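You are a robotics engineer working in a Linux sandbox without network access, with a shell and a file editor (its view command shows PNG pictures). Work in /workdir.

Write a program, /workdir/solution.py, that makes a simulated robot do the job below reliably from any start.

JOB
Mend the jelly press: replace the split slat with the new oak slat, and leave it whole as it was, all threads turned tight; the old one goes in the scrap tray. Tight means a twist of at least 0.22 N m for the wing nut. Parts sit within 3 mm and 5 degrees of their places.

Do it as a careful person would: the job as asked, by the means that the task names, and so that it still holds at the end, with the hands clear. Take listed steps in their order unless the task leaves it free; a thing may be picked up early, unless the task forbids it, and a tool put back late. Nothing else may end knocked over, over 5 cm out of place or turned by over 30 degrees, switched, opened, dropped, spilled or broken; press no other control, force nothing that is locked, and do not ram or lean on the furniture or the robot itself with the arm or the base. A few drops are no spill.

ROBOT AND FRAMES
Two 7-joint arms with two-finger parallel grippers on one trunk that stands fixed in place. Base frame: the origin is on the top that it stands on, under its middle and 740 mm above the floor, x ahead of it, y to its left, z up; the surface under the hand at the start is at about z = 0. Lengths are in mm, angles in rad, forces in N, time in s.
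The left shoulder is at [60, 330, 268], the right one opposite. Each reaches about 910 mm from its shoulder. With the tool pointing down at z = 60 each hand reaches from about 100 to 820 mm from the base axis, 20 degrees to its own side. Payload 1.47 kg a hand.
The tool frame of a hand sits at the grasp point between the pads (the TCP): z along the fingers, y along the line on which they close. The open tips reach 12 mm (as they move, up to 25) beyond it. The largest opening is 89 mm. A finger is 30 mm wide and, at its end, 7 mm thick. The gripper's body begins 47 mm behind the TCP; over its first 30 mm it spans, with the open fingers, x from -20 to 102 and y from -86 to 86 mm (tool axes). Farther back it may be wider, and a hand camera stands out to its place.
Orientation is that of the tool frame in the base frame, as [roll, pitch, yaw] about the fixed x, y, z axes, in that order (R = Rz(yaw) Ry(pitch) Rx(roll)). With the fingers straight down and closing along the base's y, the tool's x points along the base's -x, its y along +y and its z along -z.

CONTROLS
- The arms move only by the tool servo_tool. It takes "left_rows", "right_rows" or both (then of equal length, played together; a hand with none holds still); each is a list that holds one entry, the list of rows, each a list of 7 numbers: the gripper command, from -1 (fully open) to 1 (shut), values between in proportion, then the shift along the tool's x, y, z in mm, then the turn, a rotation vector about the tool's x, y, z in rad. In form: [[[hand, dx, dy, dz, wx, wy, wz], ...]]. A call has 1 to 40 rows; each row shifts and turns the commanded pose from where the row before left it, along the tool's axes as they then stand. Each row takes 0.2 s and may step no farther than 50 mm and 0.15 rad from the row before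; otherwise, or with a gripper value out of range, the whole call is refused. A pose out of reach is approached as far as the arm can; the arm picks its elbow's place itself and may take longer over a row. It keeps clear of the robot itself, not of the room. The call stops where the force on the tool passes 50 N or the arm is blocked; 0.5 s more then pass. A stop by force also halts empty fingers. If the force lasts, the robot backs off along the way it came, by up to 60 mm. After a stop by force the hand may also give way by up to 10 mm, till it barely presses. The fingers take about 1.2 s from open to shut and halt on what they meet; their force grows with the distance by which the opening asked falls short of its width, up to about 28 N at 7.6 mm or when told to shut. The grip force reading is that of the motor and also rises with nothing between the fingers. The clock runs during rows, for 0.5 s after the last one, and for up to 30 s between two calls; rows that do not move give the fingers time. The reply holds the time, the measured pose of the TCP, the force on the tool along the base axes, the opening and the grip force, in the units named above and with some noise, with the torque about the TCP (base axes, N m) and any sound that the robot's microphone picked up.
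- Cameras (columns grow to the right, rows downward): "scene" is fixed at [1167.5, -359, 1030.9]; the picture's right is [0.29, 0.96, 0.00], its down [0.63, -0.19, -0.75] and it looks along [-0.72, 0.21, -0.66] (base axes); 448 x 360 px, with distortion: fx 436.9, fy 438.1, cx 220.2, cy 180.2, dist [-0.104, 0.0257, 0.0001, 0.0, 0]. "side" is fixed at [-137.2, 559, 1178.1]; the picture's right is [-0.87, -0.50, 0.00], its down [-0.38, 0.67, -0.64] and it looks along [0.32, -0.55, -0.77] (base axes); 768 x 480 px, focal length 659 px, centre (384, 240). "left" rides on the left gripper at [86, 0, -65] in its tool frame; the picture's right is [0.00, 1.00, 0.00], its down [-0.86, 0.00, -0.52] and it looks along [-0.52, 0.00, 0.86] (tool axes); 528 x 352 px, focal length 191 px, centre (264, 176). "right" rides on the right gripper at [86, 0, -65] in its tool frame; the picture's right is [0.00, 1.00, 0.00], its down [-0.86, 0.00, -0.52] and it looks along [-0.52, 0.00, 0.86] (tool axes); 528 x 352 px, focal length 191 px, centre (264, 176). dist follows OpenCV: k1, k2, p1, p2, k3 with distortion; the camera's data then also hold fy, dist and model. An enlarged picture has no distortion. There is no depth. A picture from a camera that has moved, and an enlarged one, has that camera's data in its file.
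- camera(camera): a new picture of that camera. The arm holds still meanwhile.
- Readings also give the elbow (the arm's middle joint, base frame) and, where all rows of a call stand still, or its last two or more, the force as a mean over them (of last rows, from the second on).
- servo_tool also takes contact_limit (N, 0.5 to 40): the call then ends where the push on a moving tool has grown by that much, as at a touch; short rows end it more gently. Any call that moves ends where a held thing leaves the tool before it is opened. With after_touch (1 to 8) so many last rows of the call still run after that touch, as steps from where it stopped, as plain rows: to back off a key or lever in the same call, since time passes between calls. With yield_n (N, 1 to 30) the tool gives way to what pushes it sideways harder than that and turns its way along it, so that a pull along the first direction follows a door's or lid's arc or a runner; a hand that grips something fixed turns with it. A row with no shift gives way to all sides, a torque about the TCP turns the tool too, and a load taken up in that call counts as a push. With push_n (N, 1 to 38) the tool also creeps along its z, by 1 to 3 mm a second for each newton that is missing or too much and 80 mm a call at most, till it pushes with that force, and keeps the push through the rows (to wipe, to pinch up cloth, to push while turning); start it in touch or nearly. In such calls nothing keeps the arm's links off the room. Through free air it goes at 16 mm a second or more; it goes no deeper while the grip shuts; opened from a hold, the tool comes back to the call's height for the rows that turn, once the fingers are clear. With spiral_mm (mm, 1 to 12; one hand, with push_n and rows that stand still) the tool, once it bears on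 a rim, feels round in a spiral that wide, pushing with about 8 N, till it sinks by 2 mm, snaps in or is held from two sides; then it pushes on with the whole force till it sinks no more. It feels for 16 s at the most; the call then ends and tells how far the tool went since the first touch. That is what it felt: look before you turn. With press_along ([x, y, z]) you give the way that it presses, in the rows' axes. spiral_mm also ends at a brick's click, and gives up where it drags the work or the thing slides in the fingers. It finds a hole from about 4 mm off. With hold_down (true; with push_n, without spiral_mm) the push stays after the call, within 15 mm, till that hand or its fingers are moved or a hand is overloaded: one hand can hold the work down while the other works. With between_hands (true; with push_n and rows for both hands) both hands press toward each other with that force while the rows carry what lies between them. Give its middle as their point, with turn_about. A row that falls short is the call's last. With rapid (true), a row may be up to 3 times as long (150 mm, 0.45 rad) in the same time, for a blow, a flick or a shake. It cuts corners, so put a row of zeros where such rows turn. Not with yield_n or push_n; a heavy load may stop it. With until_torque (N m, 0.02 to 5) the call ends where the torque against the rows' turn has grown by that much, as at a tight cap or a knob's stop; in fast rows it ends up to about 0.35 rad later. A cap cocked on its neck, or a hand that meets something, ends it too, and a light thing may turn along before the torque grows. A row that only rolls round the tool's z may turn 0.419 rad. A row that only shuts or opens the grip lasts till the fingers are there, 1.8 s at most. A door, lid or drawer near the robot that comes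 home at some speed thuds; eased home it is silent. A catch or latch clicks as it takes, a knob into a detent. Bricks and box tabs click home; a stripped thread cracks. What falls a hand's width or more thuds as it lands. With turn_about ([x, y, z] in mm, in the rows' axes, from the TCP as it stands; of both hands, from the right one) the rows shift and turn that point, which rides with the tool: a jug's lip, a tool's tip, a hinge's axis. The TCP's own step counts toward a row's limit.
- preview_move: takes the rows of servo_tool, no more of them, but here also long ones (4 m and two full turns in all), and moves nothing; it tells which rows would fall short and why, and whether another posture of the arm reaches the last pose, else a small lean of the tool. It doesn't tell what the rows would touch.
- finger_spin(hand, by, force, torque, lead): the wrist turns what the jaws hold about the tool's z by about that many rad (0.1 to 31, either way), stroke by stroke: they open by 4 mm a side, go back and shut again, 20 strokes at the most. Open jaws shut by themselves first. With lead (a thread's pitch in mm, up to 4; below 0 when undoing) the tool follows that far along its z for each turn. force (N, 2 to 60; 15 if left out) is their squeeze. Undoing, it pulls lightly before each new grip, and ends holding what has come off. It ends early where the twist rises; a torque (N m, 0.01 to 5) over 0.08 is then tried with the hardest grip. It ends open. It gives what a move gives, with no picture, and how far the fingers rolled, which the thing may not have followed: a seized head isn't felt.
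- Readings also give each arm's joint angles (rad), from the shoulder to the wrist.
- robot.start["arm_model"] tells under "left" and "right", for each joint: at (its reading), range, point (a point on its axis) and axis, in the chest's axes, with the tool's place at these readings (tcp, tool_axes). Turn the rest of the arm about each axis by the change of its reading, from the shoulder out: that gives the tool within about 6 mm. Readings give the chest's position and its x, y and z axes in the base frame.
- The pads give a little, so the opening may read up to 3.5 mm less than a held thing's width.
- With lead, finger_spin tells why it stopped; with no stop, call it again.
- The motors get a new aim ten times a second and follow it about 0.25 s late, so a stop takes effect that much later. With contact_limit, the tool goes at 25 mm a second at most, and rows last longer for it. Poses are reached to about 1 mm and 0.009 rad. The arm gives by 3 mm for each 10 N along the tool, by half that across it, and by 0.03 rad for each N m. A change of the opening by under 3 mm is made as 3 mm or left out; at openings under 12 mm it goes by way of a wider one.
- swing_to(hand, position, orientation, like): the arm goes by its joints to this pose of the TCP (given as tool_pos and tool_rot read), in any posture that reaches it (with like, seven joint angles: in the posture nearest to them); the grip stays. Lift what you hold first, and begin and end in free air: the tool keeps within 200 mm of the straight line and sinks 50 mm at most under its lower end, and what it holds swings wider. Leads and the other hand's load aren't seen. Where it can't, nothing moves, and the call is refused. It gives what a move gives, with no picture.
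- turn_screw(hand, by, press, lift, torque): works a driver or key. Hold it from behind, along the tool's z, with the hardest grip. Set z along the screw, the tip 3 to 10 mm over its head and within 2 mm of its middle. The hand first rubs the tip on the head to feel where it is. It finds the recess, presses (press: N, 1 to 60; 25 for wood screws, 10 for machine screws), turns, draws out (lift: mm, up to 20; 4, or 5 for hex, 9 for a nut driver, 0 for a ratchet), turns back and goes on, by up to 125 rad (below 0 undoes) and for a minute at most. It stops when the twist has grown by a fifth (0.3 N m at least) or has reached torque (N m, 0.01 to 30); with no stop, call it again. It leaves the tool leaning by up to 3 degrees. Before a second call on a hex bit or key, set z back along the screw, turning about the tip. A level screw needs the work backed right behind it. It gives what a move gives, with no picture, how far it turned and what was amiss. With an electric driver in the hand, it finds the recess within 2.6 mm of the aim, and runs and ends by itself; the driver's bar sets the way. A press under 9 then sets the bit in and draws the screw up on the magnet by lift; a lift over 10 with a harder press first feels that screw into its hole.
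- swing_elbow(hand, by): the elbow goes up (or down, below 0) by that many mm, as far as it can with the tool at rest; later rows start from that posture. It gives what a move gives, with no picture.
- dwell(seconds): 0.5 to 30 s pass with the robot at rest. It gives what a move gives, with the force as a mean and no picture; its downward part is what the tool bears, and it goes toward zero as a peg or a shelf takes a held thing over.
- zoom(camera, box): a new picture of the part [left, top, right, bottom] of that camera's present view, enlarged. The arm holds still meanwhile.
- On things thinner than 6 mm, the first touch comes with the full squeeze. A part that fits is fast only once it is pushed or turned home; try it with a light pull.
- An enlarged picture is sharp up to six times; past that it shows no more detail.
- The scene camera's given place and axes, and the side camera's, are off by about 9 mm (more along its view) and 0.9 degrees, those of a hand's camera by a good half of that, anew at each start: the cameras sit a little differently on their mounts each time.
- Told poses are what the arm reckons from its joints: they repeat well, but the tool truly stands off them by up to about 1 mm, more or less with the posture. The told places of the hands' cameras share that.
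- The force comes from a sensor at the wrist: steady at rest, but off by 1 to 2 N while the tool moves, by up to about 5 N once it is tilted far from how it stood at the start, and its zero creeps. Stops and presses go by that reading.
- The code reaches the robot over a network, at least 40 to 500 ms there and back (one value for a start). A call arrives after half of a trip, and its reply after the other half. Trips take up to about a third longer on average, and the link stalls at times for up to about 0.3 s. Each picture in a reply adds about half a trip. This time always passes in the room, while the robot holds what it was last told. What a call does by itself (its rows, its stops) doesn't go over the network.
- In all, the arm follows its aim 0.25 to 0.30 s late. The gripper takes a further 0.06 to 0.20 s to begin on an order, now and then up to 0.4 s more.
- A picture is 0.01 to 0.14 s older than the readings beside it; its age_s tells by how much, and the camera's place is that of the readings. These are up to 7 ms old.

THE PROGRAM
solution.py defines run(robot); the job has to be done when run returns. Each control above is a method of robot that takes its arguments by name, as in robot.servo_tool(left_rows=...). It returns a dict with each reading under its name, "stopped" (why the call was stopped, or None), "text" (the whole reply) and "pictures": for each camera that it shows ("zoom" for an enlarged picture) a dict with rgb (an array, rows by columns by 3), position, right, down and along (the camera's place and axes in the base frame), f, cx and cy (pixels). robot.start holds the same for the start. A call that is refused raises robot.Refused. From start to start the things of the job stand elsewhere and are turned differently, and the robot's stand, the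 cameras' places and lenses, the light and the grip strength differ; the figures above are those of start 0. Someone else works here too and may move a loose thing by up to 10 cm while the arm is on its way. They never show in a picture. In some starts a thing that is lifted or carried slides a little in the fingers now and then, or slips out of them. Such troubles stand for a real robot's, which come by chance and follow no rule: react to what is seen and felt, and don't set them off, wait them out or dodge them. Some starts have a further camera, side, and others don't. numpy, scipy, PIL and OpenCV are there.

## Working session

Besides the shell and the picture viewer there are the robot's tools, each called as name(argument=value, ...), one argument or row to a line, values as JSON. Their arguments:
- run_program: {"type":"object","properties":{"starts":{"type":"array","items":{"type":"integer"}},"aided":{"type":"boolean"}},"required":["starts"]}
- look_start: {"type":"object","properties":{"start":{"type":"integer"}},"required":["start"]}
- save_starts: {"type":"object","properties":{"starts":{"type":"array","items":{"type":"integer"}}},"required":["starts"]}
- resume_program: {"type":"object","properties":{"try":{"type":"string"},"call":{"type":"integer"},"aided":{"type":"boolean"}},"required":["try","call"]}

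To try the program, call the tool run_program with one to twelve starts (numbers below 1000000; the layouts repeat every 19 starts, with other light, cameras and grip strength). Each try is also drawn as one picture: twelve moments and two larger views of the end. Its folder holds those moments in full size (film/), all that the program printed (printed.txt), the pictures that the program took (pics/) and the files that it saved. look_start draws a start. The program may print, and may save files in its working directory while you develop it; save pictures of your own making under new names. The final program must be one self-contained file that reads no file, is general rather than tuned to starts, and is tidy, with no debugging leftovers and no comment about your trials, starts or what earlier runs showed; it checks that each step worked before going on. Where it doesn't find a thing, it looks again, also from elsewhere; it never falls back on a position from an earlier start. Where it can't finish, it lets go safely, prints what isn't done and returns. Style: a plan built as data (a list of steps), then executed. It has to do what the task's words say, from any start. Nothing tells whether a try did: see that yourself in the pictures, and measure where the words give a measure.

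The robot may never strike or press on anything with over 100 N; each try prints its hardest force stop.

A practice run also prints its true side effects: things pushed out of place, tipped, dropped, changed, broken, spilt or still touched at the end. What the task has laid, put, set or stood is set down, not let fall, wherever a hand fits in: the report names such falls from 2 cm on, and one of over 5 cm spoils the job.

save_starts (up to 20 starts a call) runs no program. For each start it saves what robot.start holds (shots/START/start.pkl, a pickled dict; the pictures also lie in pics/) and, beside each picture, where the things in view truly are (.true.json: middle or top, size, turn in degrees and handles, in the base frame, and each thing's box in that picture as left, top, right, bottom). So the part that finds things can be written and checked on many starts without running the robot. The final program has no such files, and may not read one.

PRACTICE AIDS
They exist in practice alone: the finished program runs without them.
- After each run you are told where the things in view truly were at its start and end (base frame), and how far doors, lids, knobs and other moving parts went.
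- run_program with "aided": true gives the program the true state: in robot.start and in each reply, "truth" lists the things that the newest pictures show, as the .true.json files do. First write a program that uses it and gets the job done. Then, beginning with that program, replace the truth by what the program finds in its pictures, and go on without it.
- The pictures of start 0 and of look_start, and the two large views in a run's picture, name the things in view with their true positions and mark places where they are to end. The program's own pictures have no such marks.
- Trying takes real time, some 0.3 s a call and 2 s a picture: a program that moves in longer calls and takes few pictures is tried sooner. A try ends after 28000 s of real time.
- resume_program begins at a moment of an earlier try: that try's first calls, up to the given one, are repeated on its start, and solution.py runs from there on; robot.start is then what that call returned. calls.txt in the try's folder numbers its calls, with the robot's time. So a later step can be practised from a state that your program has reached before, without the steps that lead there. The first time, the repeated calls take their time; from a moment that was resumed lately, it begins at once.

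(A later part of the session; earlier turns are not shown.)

```bash
cd /workdir && sed -n 420,830p src/g_job.py
```

```text
            room = np.minimum(clearance[relief.cells(top + np.outer([0.3, 0.6, 1.0], way))], 45)
            return room.sum() + 2 * room.min() - abs(hand.distance(shift(*(top + way))) - 420) / 5

        way = max((moved(spin, [55.0, 0.0, 0.0]) for spin in turned), key=openness)

        def roominess(tool):
            room = min(relief.headroom(moved(shift(*way * share) @ tool, hand_points(0))) for share in (0, 0.5, 1))
            return min(room, 8) - abs(hand.wrist_angle(tool))

        tool = max((shift(*(top + 24 * UP)) @ spin @ DOWN for spin in turned), key=roominess)
        hand.grip(0)
        self.travel(raised(tool, 12))
        if self.lower(raised(tool, -12), 2):
            hand.slide(way, 3)
            thing.put(shift(*way) @ thing.pose)
        hand.move(raised(hand.aim, 40))
        hand.grip(thing.grip.opening)
        self.require(thing)

    def take(self, thing):
        if self.hemmed_in(thing):
            self.slide_out(thing)
        carrier = thing.carrier
        self.locate(thing)
        self.close_in(thing, thing.pose @ thing.grip.pose)
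        if thing.on_wing:
            # The fingertips have to go right down to catch the wing that lies on the ground.
            self.hand.grip(thing.grip.width + 6)
            self.hand.feel(raised(self.hand.aim, -6), 2, 0.7)
        self.squeeze(thing)
        self.hold(thing)
        for _ in range(3):
            if not self.hand.feel(raised(self.hand.aim, 28), 15):
                return
        self.release(thing, carrier)
        raise Trouble(f"the {thing.name} would not come out")

    def fetch(self, thing):
        """Get the thing into the hand by its usual grip. A makeshift grip only serves to put it in the open."""
        for _ in range(4):
            if self.held is thing:
                self.park(thing)
            if thing.kind is NUT and thing.carrier is self.scene.base:
                self.unscrew(thing)
            else:
                self.take(thing)
            if not thing.askew:
                return
        raise Trouble(f"there was no good grip on the {thing.name}")

    def measure_held(self, thing, picture=None):
        """See how the thing sits in the fingers now: it may have slid or swung in them."""
        picture = picture or self.eyes.picture(thing.points, 25 if thing.askew else 15)
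        shape, slides = thing.kind.shape, np.outer(np.arange(-16, 4), UP)
        poses, play = [thing.pose], thing.kind.fitting.play
        if thing.askew:
            pads = self.hand.pose @ shift(z=PAD)
            poses = [pads @ turn(y=swing) @ inverse(pads) @ thing.pose for swing in np.linspace(-0.8, 0.8, 41)]
            play = (2, 2, 3, 0.1, 0.1, 0.1)
        if thing.kind is NUT:
            poses = [pose @ way for pose in poses for way in turns(shape.points, 1.5, 0.9)]
        found = [(1, thing.pose), *scan([picture], shape, poses, slides, 1.3)]
        fit = best_fit([picture], shape, found, play, 1.5, self.scene.apart_from(thing), tries=4)
        if fit.share >= GOOD_FIT:
            thing.put(fit.pose, self.hand)

    def release(self, thing, carrier=None):
        hand = self.hand
        thing.put(thing.pose, carrier)
        hand.grip(hand.width + 6)
        hand.grip(thing.grip.opening)
        hand.move(hand.aim @ shift(z=-30), 10)
        hand.move(raised(hand.aim, 20))

    # ------------------------------------------------------------ putting things down

    def room_to_keep(self, thing):
        """Points that later steps need clear of the thing: the ways to tray and new slat, the bigger parts' places."""
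        scene, slat = self.scene, self.scene.new_slat
        if slat not in scene.loose:
            return np.empty((0, 3))
        tools = [*self.tray_poses()[:1], *(slat.pose @ grip.pose for grip in self.grips_for(slat)[:1])]
        room = [moved(raised(tool, height), hand_points(24)) for tool in tools for height in (0, 60)]
        parts = [part for part in scene.big_parts if thing.kind is NUT and part.carrier is scene.base]
        for part in parts:
            self.choose_grip(part)
            part.put(next(self.parking_places(part, *scene.nuts), part.pose))
            room += [part.points, moved(part.pose @ part.grip.pose, hand_points(part.grip.opening))]
        for part in parts:
            part.put(scene.seat_of(part), scene.base)
        return np.vstack([np.empty((0, 3)), *room])

    def at_ease(self, tool, farthest):
        """Whether the arm gets to this pose near the ground with room to spare."""
        hand = self.hand
        return (hand.reaches(tool, 250, farthest) and hand.reaches(tool @ shift(z=-280), 200, farthest + 10)
                and abs(hand.wrist_angle(tool)) < 2.5 and tool[0, 3] > 150 and self.idle_hand.distance(tool) > 210)

    def parking_places(self, thing, *without):
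        """Poses on the board or beside it where thing and hand have room and the ground is flat: the nearest first."""
        scene, hand, rest = self.scene, self.hand, thing.grip.rest
        others, outline = scene.apart_from(hand, thing, *without), moved(rest, thing.kind.shape.skin(200))
        grips = [thing.grip, thing.grip.then] if thing.askew else [thing.grip]
        hands = [moved(rest @ grip.pose, hand_points(grip.opening, thing.askew)) for grip in grips]
        room = np.vstack([outline, *hands])
        foot = np.linalg.norm(outline[outline[:, 2] < 3, :2], axis=1).max()
        places = moved(scene.board.pose, grid(BOARD_HALF + 190 - foot, 12))
        places[:, 2] = scene.ground(places)
        places = places[(np.abs(scene.beyond_board(places)) > foot + 10) & (places[:, 0] > 150)]
        cost = np.linalg.norm(places[:, :2] - thing.pose[:2, 3], axis=1) + 40 * (scene.beyond_board(places) > 0)
        yaw = split_yaw(thing.pose @ thing.grip.pose)[0] - split_yaw(rest @ thing.grip.pose)[0]
        options = sorted((cost[k] + 13 * abs(j), k, j) for k in range(len(places)) for j in range(-6, 6))
        kept, offered = cKDTree(self.room_to_keep(thing)), []
        for margin, farthest, gap in ((20, 600, 25), (14, 640, 22), (8, 655, 15), (6, 665, -1)):
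            relief = Relief(scene, others, margin)
            open_ground = relief.under(places) <= places[:, 2] + 1
            for _, k, j in options:
                if not open_ground[k]:
                    continue
                pose = standing(*places[k], yaw + j * np.pi / 6)
                if (all(self.at_ease(pose @ rest @ grip.pose, farthest) for grip in grips)
                        and relief.admits(moved(pose, room), pose[2, 3])
                        and kept.query(moved(pose, outline))[0].min() > gap
                        and all(span(pose, other) > 40 or angle_between(pose, other) > 1 for other in offered)):
                    offered.append(pose)
                    yield pose

    def park(self, thing):
        """Put the held thing down on free ground."""
        rest, then = thing.grip.rest, thing.grip.then
        place = next((place for place in itertools.islice(self.parking_places(thing), 30)
                      if self.can_travel(place @ rest @ inverse(thing.local))
                      and (not then or self.can_come_in(place @ rest @ then.pose))), None)
        if place is None:
            self.make_room(thing)
            raise Trouble(f"there was no room for the {thing.name}")
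        self.cross(place @ rest @ inverse(thing.local))
        self.measure_held(thing)
        pose = place @ turn(z=yaw_of(inverse(place) @ thing.pose @ inverse(rest))) @ rest
        tool = pose @ inverse(thing.local)
        self.travel(raised(tool, 12 + 8 * thing.askew))
        if not self.lower(raised(tool, -6), step=1.5):
            raise Trouble(f"nothing bore the {thing.name}")
        self.release(thing)
        thing.put(pose)
        if not self.spot(thing, [self.eyes.picture(thing.points)]):
            raise Trouble(f"the {thing.name} did not stay where it was put")

    def make_room(self, thing):
        """Put a big part back in its seat for now, and move the nuts out of its way."""
        if thing in self.scene.big_parts and not thing.askew:
            self.refit(thing)
            for nut in self.scene.nuts:
                self.bring(nut, self.park)

    def tray_poses(self):
        """Tool poses that lay a slat, held by its top, into the tray: the best first."""
        tray, relief = self.scene.tray, self.relief(10, self.scene.tray, self.scene.split_slat)
        options = []
        for angle in np.arange(24) * np.pi / 12:
            slat = tray.pose @ turn(z=angle) @ shift(-35, 0, TRAY_FLOOR + 10) @ turn(y=deg(68))
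            tool = slat @ SLAT.grips[0].pose
            heading = np.arctan2(tool[1, 2], tool[0, 2]) - self.hand.bearing(tool)
            room = relief.headroom(moved(tool, hand_points(24)))
            options.append((abs(wrap(heading - 0.7)) + abs(np.sin(angle)) + max(0, 4 - room), tool))
        return [tool for cost, tool in sorted(options, key=lambda option: option[0]) if cost < 6]

    def scrap(self, slat):
        """Lay the held slat in the tray."""
        scene, hand = self.scene, self.hand
        if not self.spot(scene.tray, [self.look_at(scene.tray.points, -1.2, 230)]):
            self.require(scene.tray)
        self.measure_held(slat)
        slide = inverse(slat.local @ slat.grip.pose)[2, 3]
        tools = (tool @ shift(z=slide) for tool in self.tray_poses())
        tool = next((tool for tool in tools if self.can_travel(raised(tool, -10))), None)
        if tool is None:
            raise Trouble("the hand cannot get into the tray")
        self.travel(raised(tool, 15))
        if not self.lower(raised(tool, -12)):
            raise Trouble("the tray's floor was not felt")
        slat.put(slat.pose)
        hand.grip(13)
        hand.grip(24)
        hand.move(raised(hand.aim, 140), 20)
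        if not self.seen_in_tray(slat):
            raise Trouble(f"the {slat.name} was not seen in the tray")

    # ------------------------------------------------------------ putting things in their seats

    def aim_at(self, thing, seat):
        """From just above the seat, measure where the press stands and how the thing is held."""
        scene, base = self.scene, self.scene.base
        if not self.spot(base, [self.eyes.picture(base.points)]):
            raise Trouble("the press was not where it had been")
        picture = self.eyes.picture(np.vstack([thing.points, moved(base.pose @ seat, 5 * UP)]), 15)
        self.measure_held(thing, picture)
        if thing.kind is NUT:
            stud = BASE.shape.around(seat[:3, 3], 12)
            others = [*scene.apart_from(base), (YOKE.shape, scene.yoke.pose)]
            fit = refine([picture], stud, base.pose, (2, 2, 0.3, 1e-5, 1e-5, 1e-5), others)
            if fit.share >= GOOD_FIT:
                base.put(fit.pose)

    def insert(self, thing, seat):
        """Bring the held thing down into its seat. Where it meets the rim, try the likeliest place not yet tried."""
        base, hand, (_, hover, depth, slack) = self.scene.base, self.hand, thing.kind.fitting
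        seat = seat @ self.best_way(thing, base.pose @ seat, inverse(thing.local))

        def tool(height, offset=(0, 0, 0)):
            return base.pose @ seat @ shift(*offset) @ shift(z=height) @ inverse(thing.local)

        def place():
            return (inverse(base.pose @ seat) @ thing.pose)[:3, 3]

        self.travel(tool(hover))
        self.aim_at(thing, seat)
        hand.trim(1.0)
        hand.move(tool(hover - 2))
        if hand.feel(tool(depth + 4), 4, 3.0):
            self.measure_held(thing)
        offsets = grid(4 * slack, slack / 3)
        covers = np.exp(-(np.linalg.norm(offsets - offsets[:, None], axis=2) / slack) ** 4)
        chance = 1 / (1 + (np.linalg.norm(offsets, axis=1) / slack) ** 2) ** 2
        for attempt in range(20):
            offset = offsets[np.argmax(covers @ chance)]
            hand.trim(0.5)
            hand.move(tool(depth + 3, offset))
            self.lower(tool(-4, offset))
            if place()[2] > 1.5 and (attempt % 3 == 1 or abs(place()[2] - depth) > 1.5):
                self.measure_held(thing)
            if 1.5 < place()[2] < depth - 2:
                self.lower(tool(-4, offset), 8)
            if place()[2] < 1.5:
                return self.release(thing, base)
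            chance *= 1 - 0.85 * np.exp(-(np.linalg.norm((offsets - place())[:, :2], axis=1) / slack) ** 4)
        hand.move(tool(hover))
        raise Trouble(f"the {thing.name} would not go into its place")

    def check_seated(self, thing, picture):
        seat = self.scene.seat_of(thing)
        thing.put(seat @ turn(z=yaw_of(inverse(seat) @ thing.pose)), self.scene.base)
        fit = self.fit_near(thing, [picture], IN_SEAT, 3)
        miss = inverse(thing.pose) @ fit.pose
        if fit.share < GOOD_FIT or np.linalg.norm(miss[:3, 3]) > 2.8 or tilt_of(miss) > deg(4):
            raise Trouble(f"the {thing.name} does not sit in its place")
        thing.put(thing.pose @ turn(z=yaw_of(miss)), self.scene.base)

    def refit(self, thing):
        self.insert(thing, self.scene.seats[thing])
        self.check_seated(thing, self.eyes.picture(thing.points))

    # ------------------------------------------------------------ the wing nuts

    def start_strokes(self, nut, way):
        """Bring the fingers round the nut so that the wrist has room for half a turn that way (1 undoes)."""
        hand = self.hand
        self.locate(nut)
        hand.grip(STROKE_OPENING)
        tool = nut.pose @ nut.grip.pose
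        middle = wrap(hand.wrist_angle(tool) - way * np.pi / 2, np.pi)
        wrist = np.clip(middle, np.pi / 2 - WRIST_LIMIT, WRIST_LIMIT - np.pi / 2) + way * np.pi / 2
        tool = tool @ turn(z=wrist - hand.wrist_angle(tool))
        hand.roll(hand.wrist_angle(hand.aim) - wrist)
        self.close_in(nut, tool)
        return tool

    def stroke_back(self, tool):
        hand = self.hand
        hand.grip(STROKE_OPENING)
        hand.follow(hand.rolled(hand.wrist + wrap(hand.wrist_angle(hand.aim) - hand.wrist) - hand.wrist_angle(tool)))
        hand.settle(tool, 1.0)

    def unscrew(self, nut):
        """Turn the nut back by half turns till it comes away."""
        hand, base = self.hand, self.scene.base
        tool = self.start_strokes(nut, 1)
        for _ in range(24):
            self.squeeze(nut)
            tool = raised(tool, THREAD_PITCH / 2)
            nut.put(raised(nut.pose, THREAD_PITCH / 2), base)
            if nut.local[2, 3] > self.scene.seats[nut][2, 3] + THREAD_LENGTH - 2:
                if self.turn_off(nut):
                    return
            elif hand.roll(np.pi, THREAD_PITCH / 2):
                raise Trouble(f"the {nut.name} would not turn")
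            self.stroke_back(tool)
        raise Trouble(f"the {nut.name} did not come off")

    def turn_off(self, nut):
        """One of the last half turns, then a pull, firmer where the nut binds. Tells whether it came away."""
        hand = self.hand
        binds = hand.roll(np.pi, THREAD_PITCH / 2, 0.25, until_torque=0.15)
        end = hand.aim
        if not hand.feel(raised(end, 12), 12 if binds else 6, 1.0):
            nut.put(hand.pose @ inverse(nut.grip.pose))
            self.hold(nut)
            hand.move(raised(hand.aim, 4))
            return True
        hand.move(end)
        if binds:
            hand.roll(-1.0)
            raise Trouble(f"the {nut.name} bound on its stud")
        return False

    def screw_on(self, nut):
        """Set the held nut on its stud and turn it down till it is tight."""
        stud = self.scene.seat_of(nut)
        tool = pointing(stud[:3, 3], self.hand.bearing(stud) - np.pi / 2)
        self.insert(nut, self.scene.seats[nut] @ standing(0, 0, THREAD_LENGTH, yaw_of(tool @ nut.local) - yaw_of(stud)))
        self.tighten(nut)
        self.check_seated(nut, self.eyes.picture(nut.points))

    def tighten(self, nut):
        hand, base, seat = self.hand, self.scene.base, self.scene.seats[nut]
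        tool = self.start_strokes(nut, -1)
        for _ in range(24):
            zero = hand.twist
            self.squeeze(nut)
            if hand.roll(-np.pi, -THREAD_PITCH / 2, 0.25, until_torque=0.15):
                firm = 0
                while firm < 2 and hand.wrist < WRIST_LIMIT + 0.08 and not hand.roll(-0.05):
                    firm += hand.twist - zero > TIGHT
                if firm == 2:
                    nut.put(nut.pose @ turn(z=yaw_of(hand.pose @ DOWN) - yaw_of(nut.pose) + deg(20)), base)
                    hand.grip(STROKE_OPENING)
                    return hand.move(raised(hand.aim, 50), 10)
            sink = np.clip(nut.local[2, 3] - seat[2, 3], 0, THREAD_PITCH / 2)
            tool = raised(tool, -sink)
            nut.put(raised(nut.pose, -sink), base)
            self.stroke_back(tool)
        raise Trouble(f"the {nut.name} did not come tight")

    # ------------------------------------------------------------ steps

    def bring(self, thing, deliver):
        """Fetch the thing and deliver it. Where something goes wrong, look round and start over."""
        scene = self.scene
        for attempt in range(TRIES):
            try:
                if attempt:
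                    self.review(thing)
                self.unwind()
                if thing.carrier is not scene.tray:
                    self.fetch(thing)
                    deliver(thing)
                return
            except (Trouble, self.robot.Refused) as trouble:
                print(f"{thing.name}: {trouble}")
                self.misses.append(thing.pose @ thing.grip.pose)
                if isinstance(trouble, Dropped):
                    thing.put(scene.grounded(thing.pose))
        raise Trouble(f"the {thing.name} could not be brought")

    def inspect(self):
        """Look the mended press over."""
        scene = self.scene
        picture = self.look_at(scene.base.points, -1.0, 320)
        if not self.spot(scene.base, [picture]):
            raise Trouble("the press does not look whole")

    def finish(self):
        """Set down whatever is still held, and take the hand clear."""
        hand, thing = self.hand, self.held
        with contextlib.suppress(Trouble, Lost, self.robot.Refused):
            if thing:
                self.park(thing)
        with contextlib.suppress(Trouble, self.robot.Refused):
            if hand.least_width:
                self.lower(raised(hand.aim, -hand.aim[2, 3]), 5, 5.0)
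        hand.grip(max(hand.opening, hand.width + 20 * (hand.opening == 0)))
        self.withdraw()


def plan(job):
    """The steps, each as its name, an action and what that acts on."""
    scene = job.scene
    first, second = scene.nuts
    return [
        ("find the press", job.survey),
        ("find the scrap tray", job.find_tray),
        ("find the new slat", job.find_new_slat),
        ("take off the first wing nut", job.bring, first, job.park),
        ("take off the second wing nut", job.bring, second, job.park),
        ("take off the yoke", job.bring, scene.yoke, job.park),
        ("take off the collar", job.bring, scene.collar, job.park),
        ("take off the hoop", job.bring, scene.hoop, job.park),
        ("find the split slat", job.find_split_slat),
        ("lay the split slat in the scrap tray", job.bring, scene.split_slat, job.scrap),
        ("put in the new slat", job.bring, scene.new_slat, job.refit),
        ("put the hoop back", job.bring, scene.hoop, job.refit),
        ("put the collar back", job.bring, scene.collar, job.refit),
        ("put the yoke back", job.bring, scene.yoke, job.refit),
        ("screw the second wing nut on tight", job.bring, second, job.screw_on),
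        ("screw the first wing nut on tight", job.bring, first, job.screw_on),
        ("look the press over", job.inspect),
    ]


def run(robot):
    job = Job(robot)
    steps = plan(job)
    for index, (_, action, *arguments) in enumerate(steps):
        try:
            action(*arguments)
        except Exception as trouble:
            print(f"Stopped: {trouble}. Not done: " + "; ".join(step[0] for step in steps[index:]))
            break
    job.finish()
```

```bash
cd /workdir && cat src/f_scene.py dev/s280.py dev/h_244.py dev/h_drop.py dev/z_debug.py
```

```text
# ---------------------------------------------------------------- what is where

class Thing:
    """A thing of the job. It stands free or rides on a carrier: the press base or the hand."""

    def __init__(self, name, kind):
        self.name, self.kind = name, kind
        self.carrier = self.local = None
        self.grip = kind.grips[0] if kind.grips else None

    @property
    def pose(self):
        return self.local if self.carrier is None else self.carrier.pose @ self.local

    @property
    def points(self):
        return moved(self.pose, self.kind.shape.points)

    @property
    def middle(self):
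        return moved(self.pose, self.kind.shape.middle)

    @property
    def play(self):
        return NEARLY_LEVEL if tilt_of(self.pose) < 0.05 else LYING

    @property
    def askew(self):
        """Whether its grip is a makeshift one."""
        return self.grip.then is not None

    @property
    def on_wing(self):
        """Whether it is a nut that lies on its side."""
        return self.kind is NUT and abs(self.pose[2, 2]) < 0.6

    @property
    def range(self):
        """(shape, pose) of the room that the thing may take up if somebody has moved it."""
        radius = np.linalg.norm((self.points - self.middle)[:, :2], axis=1).max()
        return Shape([], [rod(radius + 100, 0, self.points[:, 2].max())]), shift(*self.middle[:2])

    def put(self, pose, carrier=None):
        self.carrier = carrier
        self.local = pose if carrier is None else inverse(carrier.pose) @ pose

    def update(self, pose):
        """Take over a measured pose, turned as nearly as before as the thing's looks allow."""
        if self.local is not None:
            pose = min((pose @ way for way in self.likenesses()), key=lambda p: angle_between(self.pose, p))
        self.put(pose, self.carrier)

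    def likenesses(self):
        """The turns about its own z that leave it looking the same."""
        count = self.kind.looks or 24
        return [turn(z=wrap(2 * np.pi * k / count)) for k in range(count)]

    def possible_grips(self):
        """The usual grip, and makeshift ones that stand the thing up or, where that is too far, lay it down."""
        usual = self.kind.grips[0]
        level = turn(z=wrap(np.arctan2(-self.pose[2, 0], self.pose[2, 1]), np.pi) * self.on_wing)
        for plain, way in itertools.product(self.kind.grips, self.likenesses()):
            grip = plain._replace(pose=level @ way @ plain.pose)
            for lean in {sign * lean for lean in plain.leans for sign in (-1, 1)}:
                if abs(lean) < 90:
                    yield leaned(grip, lean)._replace(then=usual if lean or plain is not usual else None)
                    continue
                rest = self.kind.shape.resting(DOWN @ inverse(leaned(grip, 90 * np.sign(lean)).pose))
                laying = leaned(grip, lean)._replace(rest=rest, then=leaned(grip, 45 * np.sign(lean)))
                yield laying
                if self.on_wing and abs(lean) < 100:
                    yield laying._replace(pose=laying.pose @ turn(z=np.pi / 2), opening=34, width=22)


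class Scene:
    """All things, as they are thought to stand."""

    def __init__(self):
        self.board, self.base = Thing("board", BOARD), Thing("press", BASE)
        self.tray, self.holder = Thing("scrap tray", TRAY), Thing("slat holder", HOLDER)
        self.yoke, self.collar, self.hoop = Thing("yoke", YOKE), Thing("collar", COLLAR), Thing("hoop", HOOP)
        self.big_parts = [self.yoke, self.collar, self.hoop]
        self.nuts = [Thing("first wing nut", NUT), Thing("second wing nut", NUT)]
        self.slats = [Thing("slat", SLAT) for _ in SLAT_SEATS]
        self.new_slat, self.split_slat = Thing("new slat", SLAT), Thing("split slat", SPLIT_SLAT)
        self.seats = dict(zip([*self.big_parts, *self.nuts, *self.slats],
                              [YOKE_SEAT, COLLAR_SEAT, HOOP_SEAT, *NUT_SEATS, *SLAT_SEATS]))
        for thing, seat in self.seats.items():
            thing.carrier, thing.local = self.base, seat
        self.things = [self.base, self.tray, self.holder, self.new_slat, self.split_slat, *self.seats]

    @property
    def loose(self):
        """The things that stand by themselves, apart from the press."""
        return [thing for thing in self.things[1:] if thing.carrier is None and thing.local is not None]

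    @property
    def back(self):
        """The x of the board's far edge. The instruction stand and the furniture rise behind it."""
        return self.board.points[:, 0].max()

    def body(self, thing):
        """The thing's shape together with all that rides on it."""
        riders = [(rider.kind.shape, rider.local) for rider in self.things if rider.carrier is thing]
        return Shape.joined(thing.kind.shape, riders)

    def apart_from(self, *things):
        """(shape, pose) of all other things whose place is known."""
        return [(other.kind.shape, other.pose) for other in self.things
                if other not in things and other.carrier not in things and other.local is not None
                and (other.carrier is not self.base or self.base.local is not None)]

    def beyond_board(self, points):
        """How far the points lie outside the board's edge; below 0 on the board."""
        return (np.abs(moved(inverse(self.board.pose), points)[..., :2]) - BOARD_HALF).max(-1)

    def ground(self, points):
        return np.where(self.beyond_board(points) < 0, BOARD_TOP, 0.0)

    def grounded(self, pose):
        """The upright pose on the ground under this one."""
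        return standing(*pose[:2, 3], self.ground(pose[:3, 3]), yaw_of(pose))

    def seat_of(self, thing):
        return self.base.pose @ self.seats[thing]

    def settle(self, thing, pose):
        """Take over the pose in which a thing was found, and with it whether it is seated, scrapped or loose."""
        thing.update(pose)
        carrier = None
        if thing in self.seats and span(pose, self.seat_of(thing)) < 3 and tilt_of(pose) < 0.1:
            carrier = self.base
        if thing is self.split_slat and np.all(np.abs(moved(inverse(self.tray.pose), thing.middle)) < (54, 44, 26)):
            carrier = self.tray
        thing.put(thing.pose, carrier)


class Relief:
    """The height of whatever stands on the table, widened by a margin."""

    CELL, CORNER, CELLS = 2.0, np.array([-150.0, -850.0]), (500, 800)

    def __init__(self, scene, solids, margin):
        heights = np.zeros(self.CELLS, np.float32)
        robot = [(Shape([], [rod(85, 0, 330, 12)]), shift(*place)) for place in (*SHOULDERS.values(), (0, 0))]
        triangles = np.concatenate([moved(pose, shape.triangles)
                                    for shape, pose in [(BOARD.shape, scene.board.pose), *robot, *solids]])
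        triangles = triangles[np.cross(triangles[:, 1] - triangles[:, 0], triangles[:, 2] - triangles[:, 0])[:, 2] > 0]
        tops = triangles[..., 2].max(1)
        corners = np.round((triangles[..., :2] - self.CORNER) / self.CELL)[..., ::-1].astype(np.int32)
        for k in np.argsort(tops):
            cv2.fillConvexPoly(heights, corners[k], float(tops[k]))
        behind = self.CORNER[0] + self.CELL * np.arange(self.CELLS[0]) - scene.back - 15
        heights = np.maximum(heights, np.clip(1.8 * behind, 0, 260).astype(np.float32)[:, None])
        width = 2 * int(margin / self.CELL) + 1
        self.heights = cv2.dilate(heights, cv2.getStructuringElement(cv2.MORPH_ELLIPSE, (width, width)))

    def cells(self, points):
        cells = np.clip(np.round((points[..., :2] - self.CORNER) / self.CELL), 0, np.array(self.CELLS) - 1).astype(int)
        return cells[..., 0], cells[..., 1]

    def under(self, points):
        return self.heights[self.cells(points)]

    def clearance(self, level):
        """For each cell, how far the ground stays at that level all round."""
        return self.CELL * cv2.distanceTransform(np.uint8(np.abs(self.heights - level) < 5), cv2.DIST_L2, 3)

    def admits(self, points, ground):
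        """Whether all the points are over bare ground or well above what stands there."""
        return np.all(self.under(points) <= np.maximum(points[:, 2] - 10, ground + 1))

    def headroom(self, points):
        """The least height of the points above what stands under them."""
        return (points[..., 2] - self.under(points)).min(-1)


class Eyes:
    """The hand's camera."""

    def __init__(self, robot, hand):
        self.robot, self.hand = robot, hand
        self.mount = np.eye(4)
        self.view = Picture(robot.start["pictures"][hand.side], self.mount)
        self.bracket = inverse(hand.pose) @ self.view.told

    def picture(self, points=None, margin=10.0):
        """The whole view, or the part of it that shows the points, enlarged."""
        if points is None:
            data = self.robot.camera(camera=self.hand.side)["pictures"][self.hand.side]
        else:
            view = self.view
            view.camera = self.hand.pose @ self.bracket @ self.mount
            pixels = np.clip(view.project(points), 0, view.size)
            low, high = pixels.min(0), pixels.max(0)
            share = (high - low + 2 * margin * view.scale_at(points.mean(0))) / view.size
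            half = view.size / 2 * np.clip(share.max(), 1 / 6, 0.99)
            centre = np.clip((low + high) / 2, half, view.size - half)
            box = [int(round(side)) for side in (*(centre - half), *(centre + half))]
            data = self.robot.zoom(camera=self.hand.side, box=box)["pictures"]["zoom"]
        return Picture(data, self.mount, [(hand_shape(self.hand.width), self.hand.pose)])


import sys; sys.argv=sys.argv[:1]
exec(open('dev/t_mock.py').read())
import os
run='runs/063_start280'
job=Job(R(run)); sc=job.scene
if not os.path.exists('/tmp/s280.pkl'):
    for _,a,*args in plan(job)[:3]: a(*args)
    pickle.dump((job.eyes.mount,sc.base.pose,sc.board.pose,sc.tray.pose,sc.holder.pose,sc.new_slat.pose),open('/tmp/s280.pkl','wb'))
job.eyes.mount,*poses=pickle.load(open('/tmp/s280.pkl','rb'))
for t,p in zip((sc.base,sc.board,sc.tray,sc.holder,sc.new_slat),poses): t.put(p)
sc.yoke.put(standing(261,212,12,deg(-111))); sc.hoop.put(standing(232,-474,0)); sc.collar.put(standing(349,-410,0))
sc.nuts[0].put(standing(393,168,12,deg(97))); sc.nuts[1].put(standing(232,-100,12,deg(-114)))
s=min(sc.slats,key=lambda s:np.linalg.norm(s.pose[:2,3]-[260,44])); sc.slats.remove(s); sc.things.remove(s); sc.seats[sc.new_slat]=sc.seats[sc.split_slat]=sc.seats.pop(s)
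slat=sc.split_slat; slat.put(standing(270,-70,12))
pics=[Picture(load(run+'/pics/%03d_zoom.png'%k),job.eyes.mount) for k in (440,442)]
f=job.search_fallen(slat,pics,[np.array([270,-70,12.])],slat.pose); slat.put(f.pose); print('slat',f.share,slat.middle,np.round(f.pose,2))
print(job.spot(sc.nuts[1],pics),sc.nuts[1].pose[:3,3],np.degrees(yaw_of(sc.nuts[1].pose)))
def show(th,*without):
    rel=job.relief(3,th,*without)
    gs=job.grips_for(th); hs=[job.hindrance(th,g,rel) for g in gs]
    for h,k in sorted((h,k) for k,h in enumerate(hs))[:5]:
        g=gs[k]; T=th.pose@g.pose; print('   rank',k,'h %.1f'%h,'open',g.opening,'tilt %.0f'%np.degrees(tilt_of(T@DOWN)),np.round(T[:3,3]),np.round(T[:3,2],2))
if __name__=='__main__':
    print('slat'); show(slat); print('slat without nut'); show(slat,sc.nuts[1]); print('nut'); show(sc.nuts[1])
def _plan(job):
    sc=job.scene; h=job.hand
    def setup():
        h.opening=h.width
        for n in sc.nuts: n.put(None)
        if _MOUNT is None:
            job.survey(); LOG('MOUNT',job.eyes.mount.tolist(),sc.base.pose.tolist(),sc.board.pose.tolist())
        else:
            job.eyes.mount=np.array(_MOUNT[0]); sc.base.put(np.array(_MOUNT[1])); sc.board.put(np.array(_MOUNT[2]))
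        sc.tray.put(standing(431,-333,12,0.44)); sc.holder.put(standing(328,-351,12,-np.pi/2))
        sc.nuts[0].put(standing(373,65,12,deg(77))); sc.nuts[1].put(standing(254,-496,0))
        job.require(sc.nuts[1])
    return [('setup',setup),('nut',job.bring,sc.nuts[1],job.park)]
_run2=run
def run(robot):
    robot.start['pictures']=robot.camera(camera='right')['pictures']
    _run2(robot)
_plan0=_plan
def _plan(job):
    sc=job.scene; steps=_plan0(job); rng=np.random.default_rng(int(np.asarray(job.robot.start['pictures']['right']['rgb'],float).sum()))
    what=_WHAT[int(rng.integers(len(_WHAT)))]; th={'nut':sc.nuts[1],'slat':sc.new_slat,'yoke':sc.yoke,'collar':sc.collar,'hoop':sc.hoop}[what]
    LOG('HARNESS',what)
    pre={'nut':steps[:3]+steps[4:5],'slat':steps[:3],'yoke':steps[:6],'collar':steps[:7],'hoop':steps[:8]}[what]
    def trial():
        todo=[1]
        def deliver(t):
            if todo and not t.askew:
                todo.pop(); h=job.hand
                P=[p for p in itertools.islice(job.parking_places(t),120) if 200<p[0,3]<420 and -330<p[1,3]<120] or [t.pose]
                p=P[int(rng.integers(len(P)))]; a=rng.uniform(0,6.28)
                tool=raised(p,rng.uniform(*_H))@inverse(t.local); tool=shift(*tool[:3,3])@turn(_TILT*np.cos(a),_TILT*np.sin(a),0)@shift(*-tool[:3,3])@tool
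                job.travel(tool); h.reply=job.robot.servo_tool(right_rows=[[[-.6]+[0]*6]]); LOG('INJECT drop',t.name,_pp(t.pose)); h.play([h.aim])
            job.park(t)
        job.bring(th,deliver); LOG('RECOVERED')
    return pre+[('trial %d'%k,trial) for k in range(_TRIALS)]


# ---- development hooks
import time as _time, pickle as _pickle, sys as _sys
np.set_printoptions(precision=2,suppress=True,linewidth=250)
_log=open('log.txt','w'); _N=[0]; _J=[None]
def LOG(*a):
    _log.write('%4d '%_N[0]+' '.join(map(str,a))+'\n'); _log.flush()
def _pp(T): return '%s y%.2f t%.2f'%(T[:3,3],np.degrees(yaw_of(T)),np.degrees(tilt_of(T)))
class _Robot:
    def __init__(s,r): s._r=r; s.start=r.start; s.Refused=r.Refused; s.truth=r.start.get('truth')
    def __getattr__(s,n):
        f=getattr(s._r,n)
        def call(**k):
            _N[0]+=1; r=f(**k)
            if r.get('truth'): s.truth=r['truth']
            if n=='servo_tool' and 'right_rows' in k:
                o={a:b for a,b in k.items() if 'rows' not in a}; rows=k['right_rows'][0]
                extra=[l for l in r['text'].split('\n') if not l.startswith(('stopped','left_','right_','chest','clock','left joints','right joints','head'))]
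                LOG('   t%.0f'%r['clock'],'n%d'%len(rows),'g%.2f'%rows[0][0],np.array(r['right_tool_pos']),'J',np.array(r['right_joint angles']),'F',r['right_wrist_force'],'Tz',r['right_ft_torque'][2],'w',r['right_grip_width'],o or '',(r['stopped'] or '')[:90],extra or '')
            elif n=='preview_move': LOG('   preview',r['text'][:200])
            return r
        return call
def _draw(pictures,shape,pose,others,tag):
    for i,p in enumerate(pictures[:2]):
        im=np.clip(p.rgb,0,255).astype(np.uint8).copy(); idx=p.outline(shape,pose,others,700)
        if len(idx):
            pts,px,nr=p.trace(shape,pose,idx); w=p.edges_near(px,nr,max(.4*p.scale_at(pts.mean(0)),1))[1]
            for q,ww in zip(px,w): cv2.circle(im,tuple(np.round(q*16).astype(int)),12,(0,255,0) if ww else (0,200,255),-1,cv2.LINE_AA,4)
        cv2.putText(im,'%d %s'%(_N[0],tag),(3,15),0,.5,(255,255,0),1)
        cv2.imwrite('fit_%04d_%d.jpg'%(_N[0],i),im[...,::-1])
_best_fit=best_fit
def best_fit(pictures,shape,found,play,step,others=(),colour=None,tries=6):
    t0=_time.time(); f=_best_fit(pictures,shape,found,play,step,others,colour,tries)
    fr=_sys._getframe(1); th=fr.f_locals.get('thing'); tag='%s %s %.2f/%.2f'%(fr.f_code.co_name,th.name if th else '',f.share,f.weakest)
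    d=f.pose[:3,3]-th.pose[:3,3] if th and th.local is not None else ''
    if fr.f_code.co_name=='search_fallen':
        for t in _J[0].robot.truth or ():
            if 'centre' in t and t['name'].split()[-1]==th.name.split()[-1] and (t['name']!='oak slat' or t['centre'][2]!=68): LOG('      NOW',t['name'],t['centre'],t['yaw'],t['tilt'])
        LOG('      mid',moved(f.pose,th.kind.shape.middle))
    LOG('FIT',tag,f.count,'col %.2f'%colour_share(pictures,shape,f.pose,colour,others)[0] if colour and f.count else '',_pp(f.pose),'d',d,'%.1fs'%(_time.time()-t0))
    if f.count: _draw(pictures,shape,f.pose,others,tag)
    return f
import copyreg as _cr, io as _io, base64 as _b64
_KINDS={k:v for k,v in globals().items() if isinstance(v,Kind)}
class _P(_pickle.Pickler):
    def persistent_id(s,o):
        if isinstance(o,_Robot): return 'robot'
        if isinstance(o,Kind): return next(k for k,v in _KINDS.items() if v is o)
        if isinstance(o,type) and o.__name__ in globals() and globals()[o.__name__] is o: return 'C:'+o.__name__
class _U(_pickle.Unpickler):
    def persistent_load(s,p): return s.robot if p=='robot' else globals()[p[2:]] if p[:2]=='C:' else _KINDS[p]
_RESUME=None
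_plan=plan
def plan(job):
    _J[0]=job; out=[]; first=0
    if _RESUME:
        u=_U(_io.BytesIO(_b64.b64decode(_RESUME))); u.robot=job.robot; first,n,d,nuts=u.load(); view=job.eyes.view
        job.__dict__.update(d); job.eyes.view=view; job.hand.reply=job.robot.start; _N[0]+=n
    for i,(name,action,*args) in enumerate(_plan(job)):
        def step(*a,i=i,name=name,action=action):
            LOG('=== STEP',i,name); _STEP[0]=i; _SEED[0]=int(abs(job.robot.start['right_tool_pos'][0])*1000+job.robot.start['pictures']['right']['rgb'].sum()%1000)
            view,r1,r2=job.eyes.view,job.hand.reply,job.idle_hand.reply; job.eyes.view=job.hand.reply=job.idle_hand.reply=None
            with open('state_%02d_call%d.pkl'%(i,_N[0]),'wb') as f: _P(f).dump((i,_N[0],job.__dict__,None))
            job.eyes.view,job.hand.reply,job.idle_hand.reply=view,r1,r2
            action(*a)
            for t in job.robot.truth or ():
                if 'centre' in t and (t['name']!='oak slat' or t['tilt']):
                    key=(t['name'],tuple(t['centre']),t['yaw'],t['tilt'])
                    if key not in _SEEN: _SEEN.add(key); LOG('      TRUE',*key)
        if i>=first: out.append((name,step,*args))
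    return out
_SEEN=set()
_run=run
def run(robot):
    r=_Robot(robot)
    if _RESUME:
        a=r.dwell(seconds=0.5); r.start=dict(a); r.start['pictures']=r.camera(camera='right')['pictures']
    try: _run(r)
    except Exception:
        import traceback; LOG(traceback.format_exc()); raise
    LOG('=== END')

_DROPS={}; _SHIFTS={}; _STEP=[None]; _SEED=[0]
_bring=Job.bring
def bring(self,thing,deliver):
    sh=_SHIFTS.pop(_STEP[0],None)
    if sh:
        th=getattr(self.scene,sh[0]) if sh[0] else thing; rng=np.random.default_rng(_SEED[0]+_STEP[0]); a=rng.uniform(0,6.28)
        th.put(self.scene.grounded(shift(*(sh[1]*np.array([np.cos(a),np.sin(a)])))@th.pose@turn(z=rng.uniform(-.3,.3)))); LOG('INJECT belief shift',th.name,_pp(th.pose))
    return _bring(self,thing,deliver)
Job.bring=bring
_cross=Job.cross
def cross(self,goal):
    h=self.hand
    if self.held and _STEP[0] in _DROPS and span(h.aim,goal)>40:
        fr=_DROPS.pop(_STEP[0]); poses=self.route(goal)
        if fr is None: fr=np.random.default_rng(_SEED[0]+_STEP[0]+_N[0]).uniform(.1,1.)
        k=min(len(poses),max(1,int(round(fr*len(poses))))); rows=h.rows(h.aim,poses[:k+1])[:38]
        rows[-1][0]=rows[-2][0]=-.4; rows.append([-.4]+[0]*6)
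        h.reply=self.robot.servo_tool(right_rows=[rows]); h.aim=h.pose; LOG('INJECT drop',self.held.name,_pp(self.held.pose))
        h.play([h.aim])
    return _cross(self,goal)
Job.cross=cross
_print=print
def print(*a): LOG('PRINT',*a); _print(*a)
_swing=Hand.swing
def swing(self,goal):
    LOG('SWING drift %.2f'%self.drift,self.reading('joint angles'),_pp(self.pose)); _swing(self,goal); LOG('   swung',self.reading('joint angles'),_pp(self.pose),self.reply['stopped'],self.reply['clock'])
Hand.swing=swing
```

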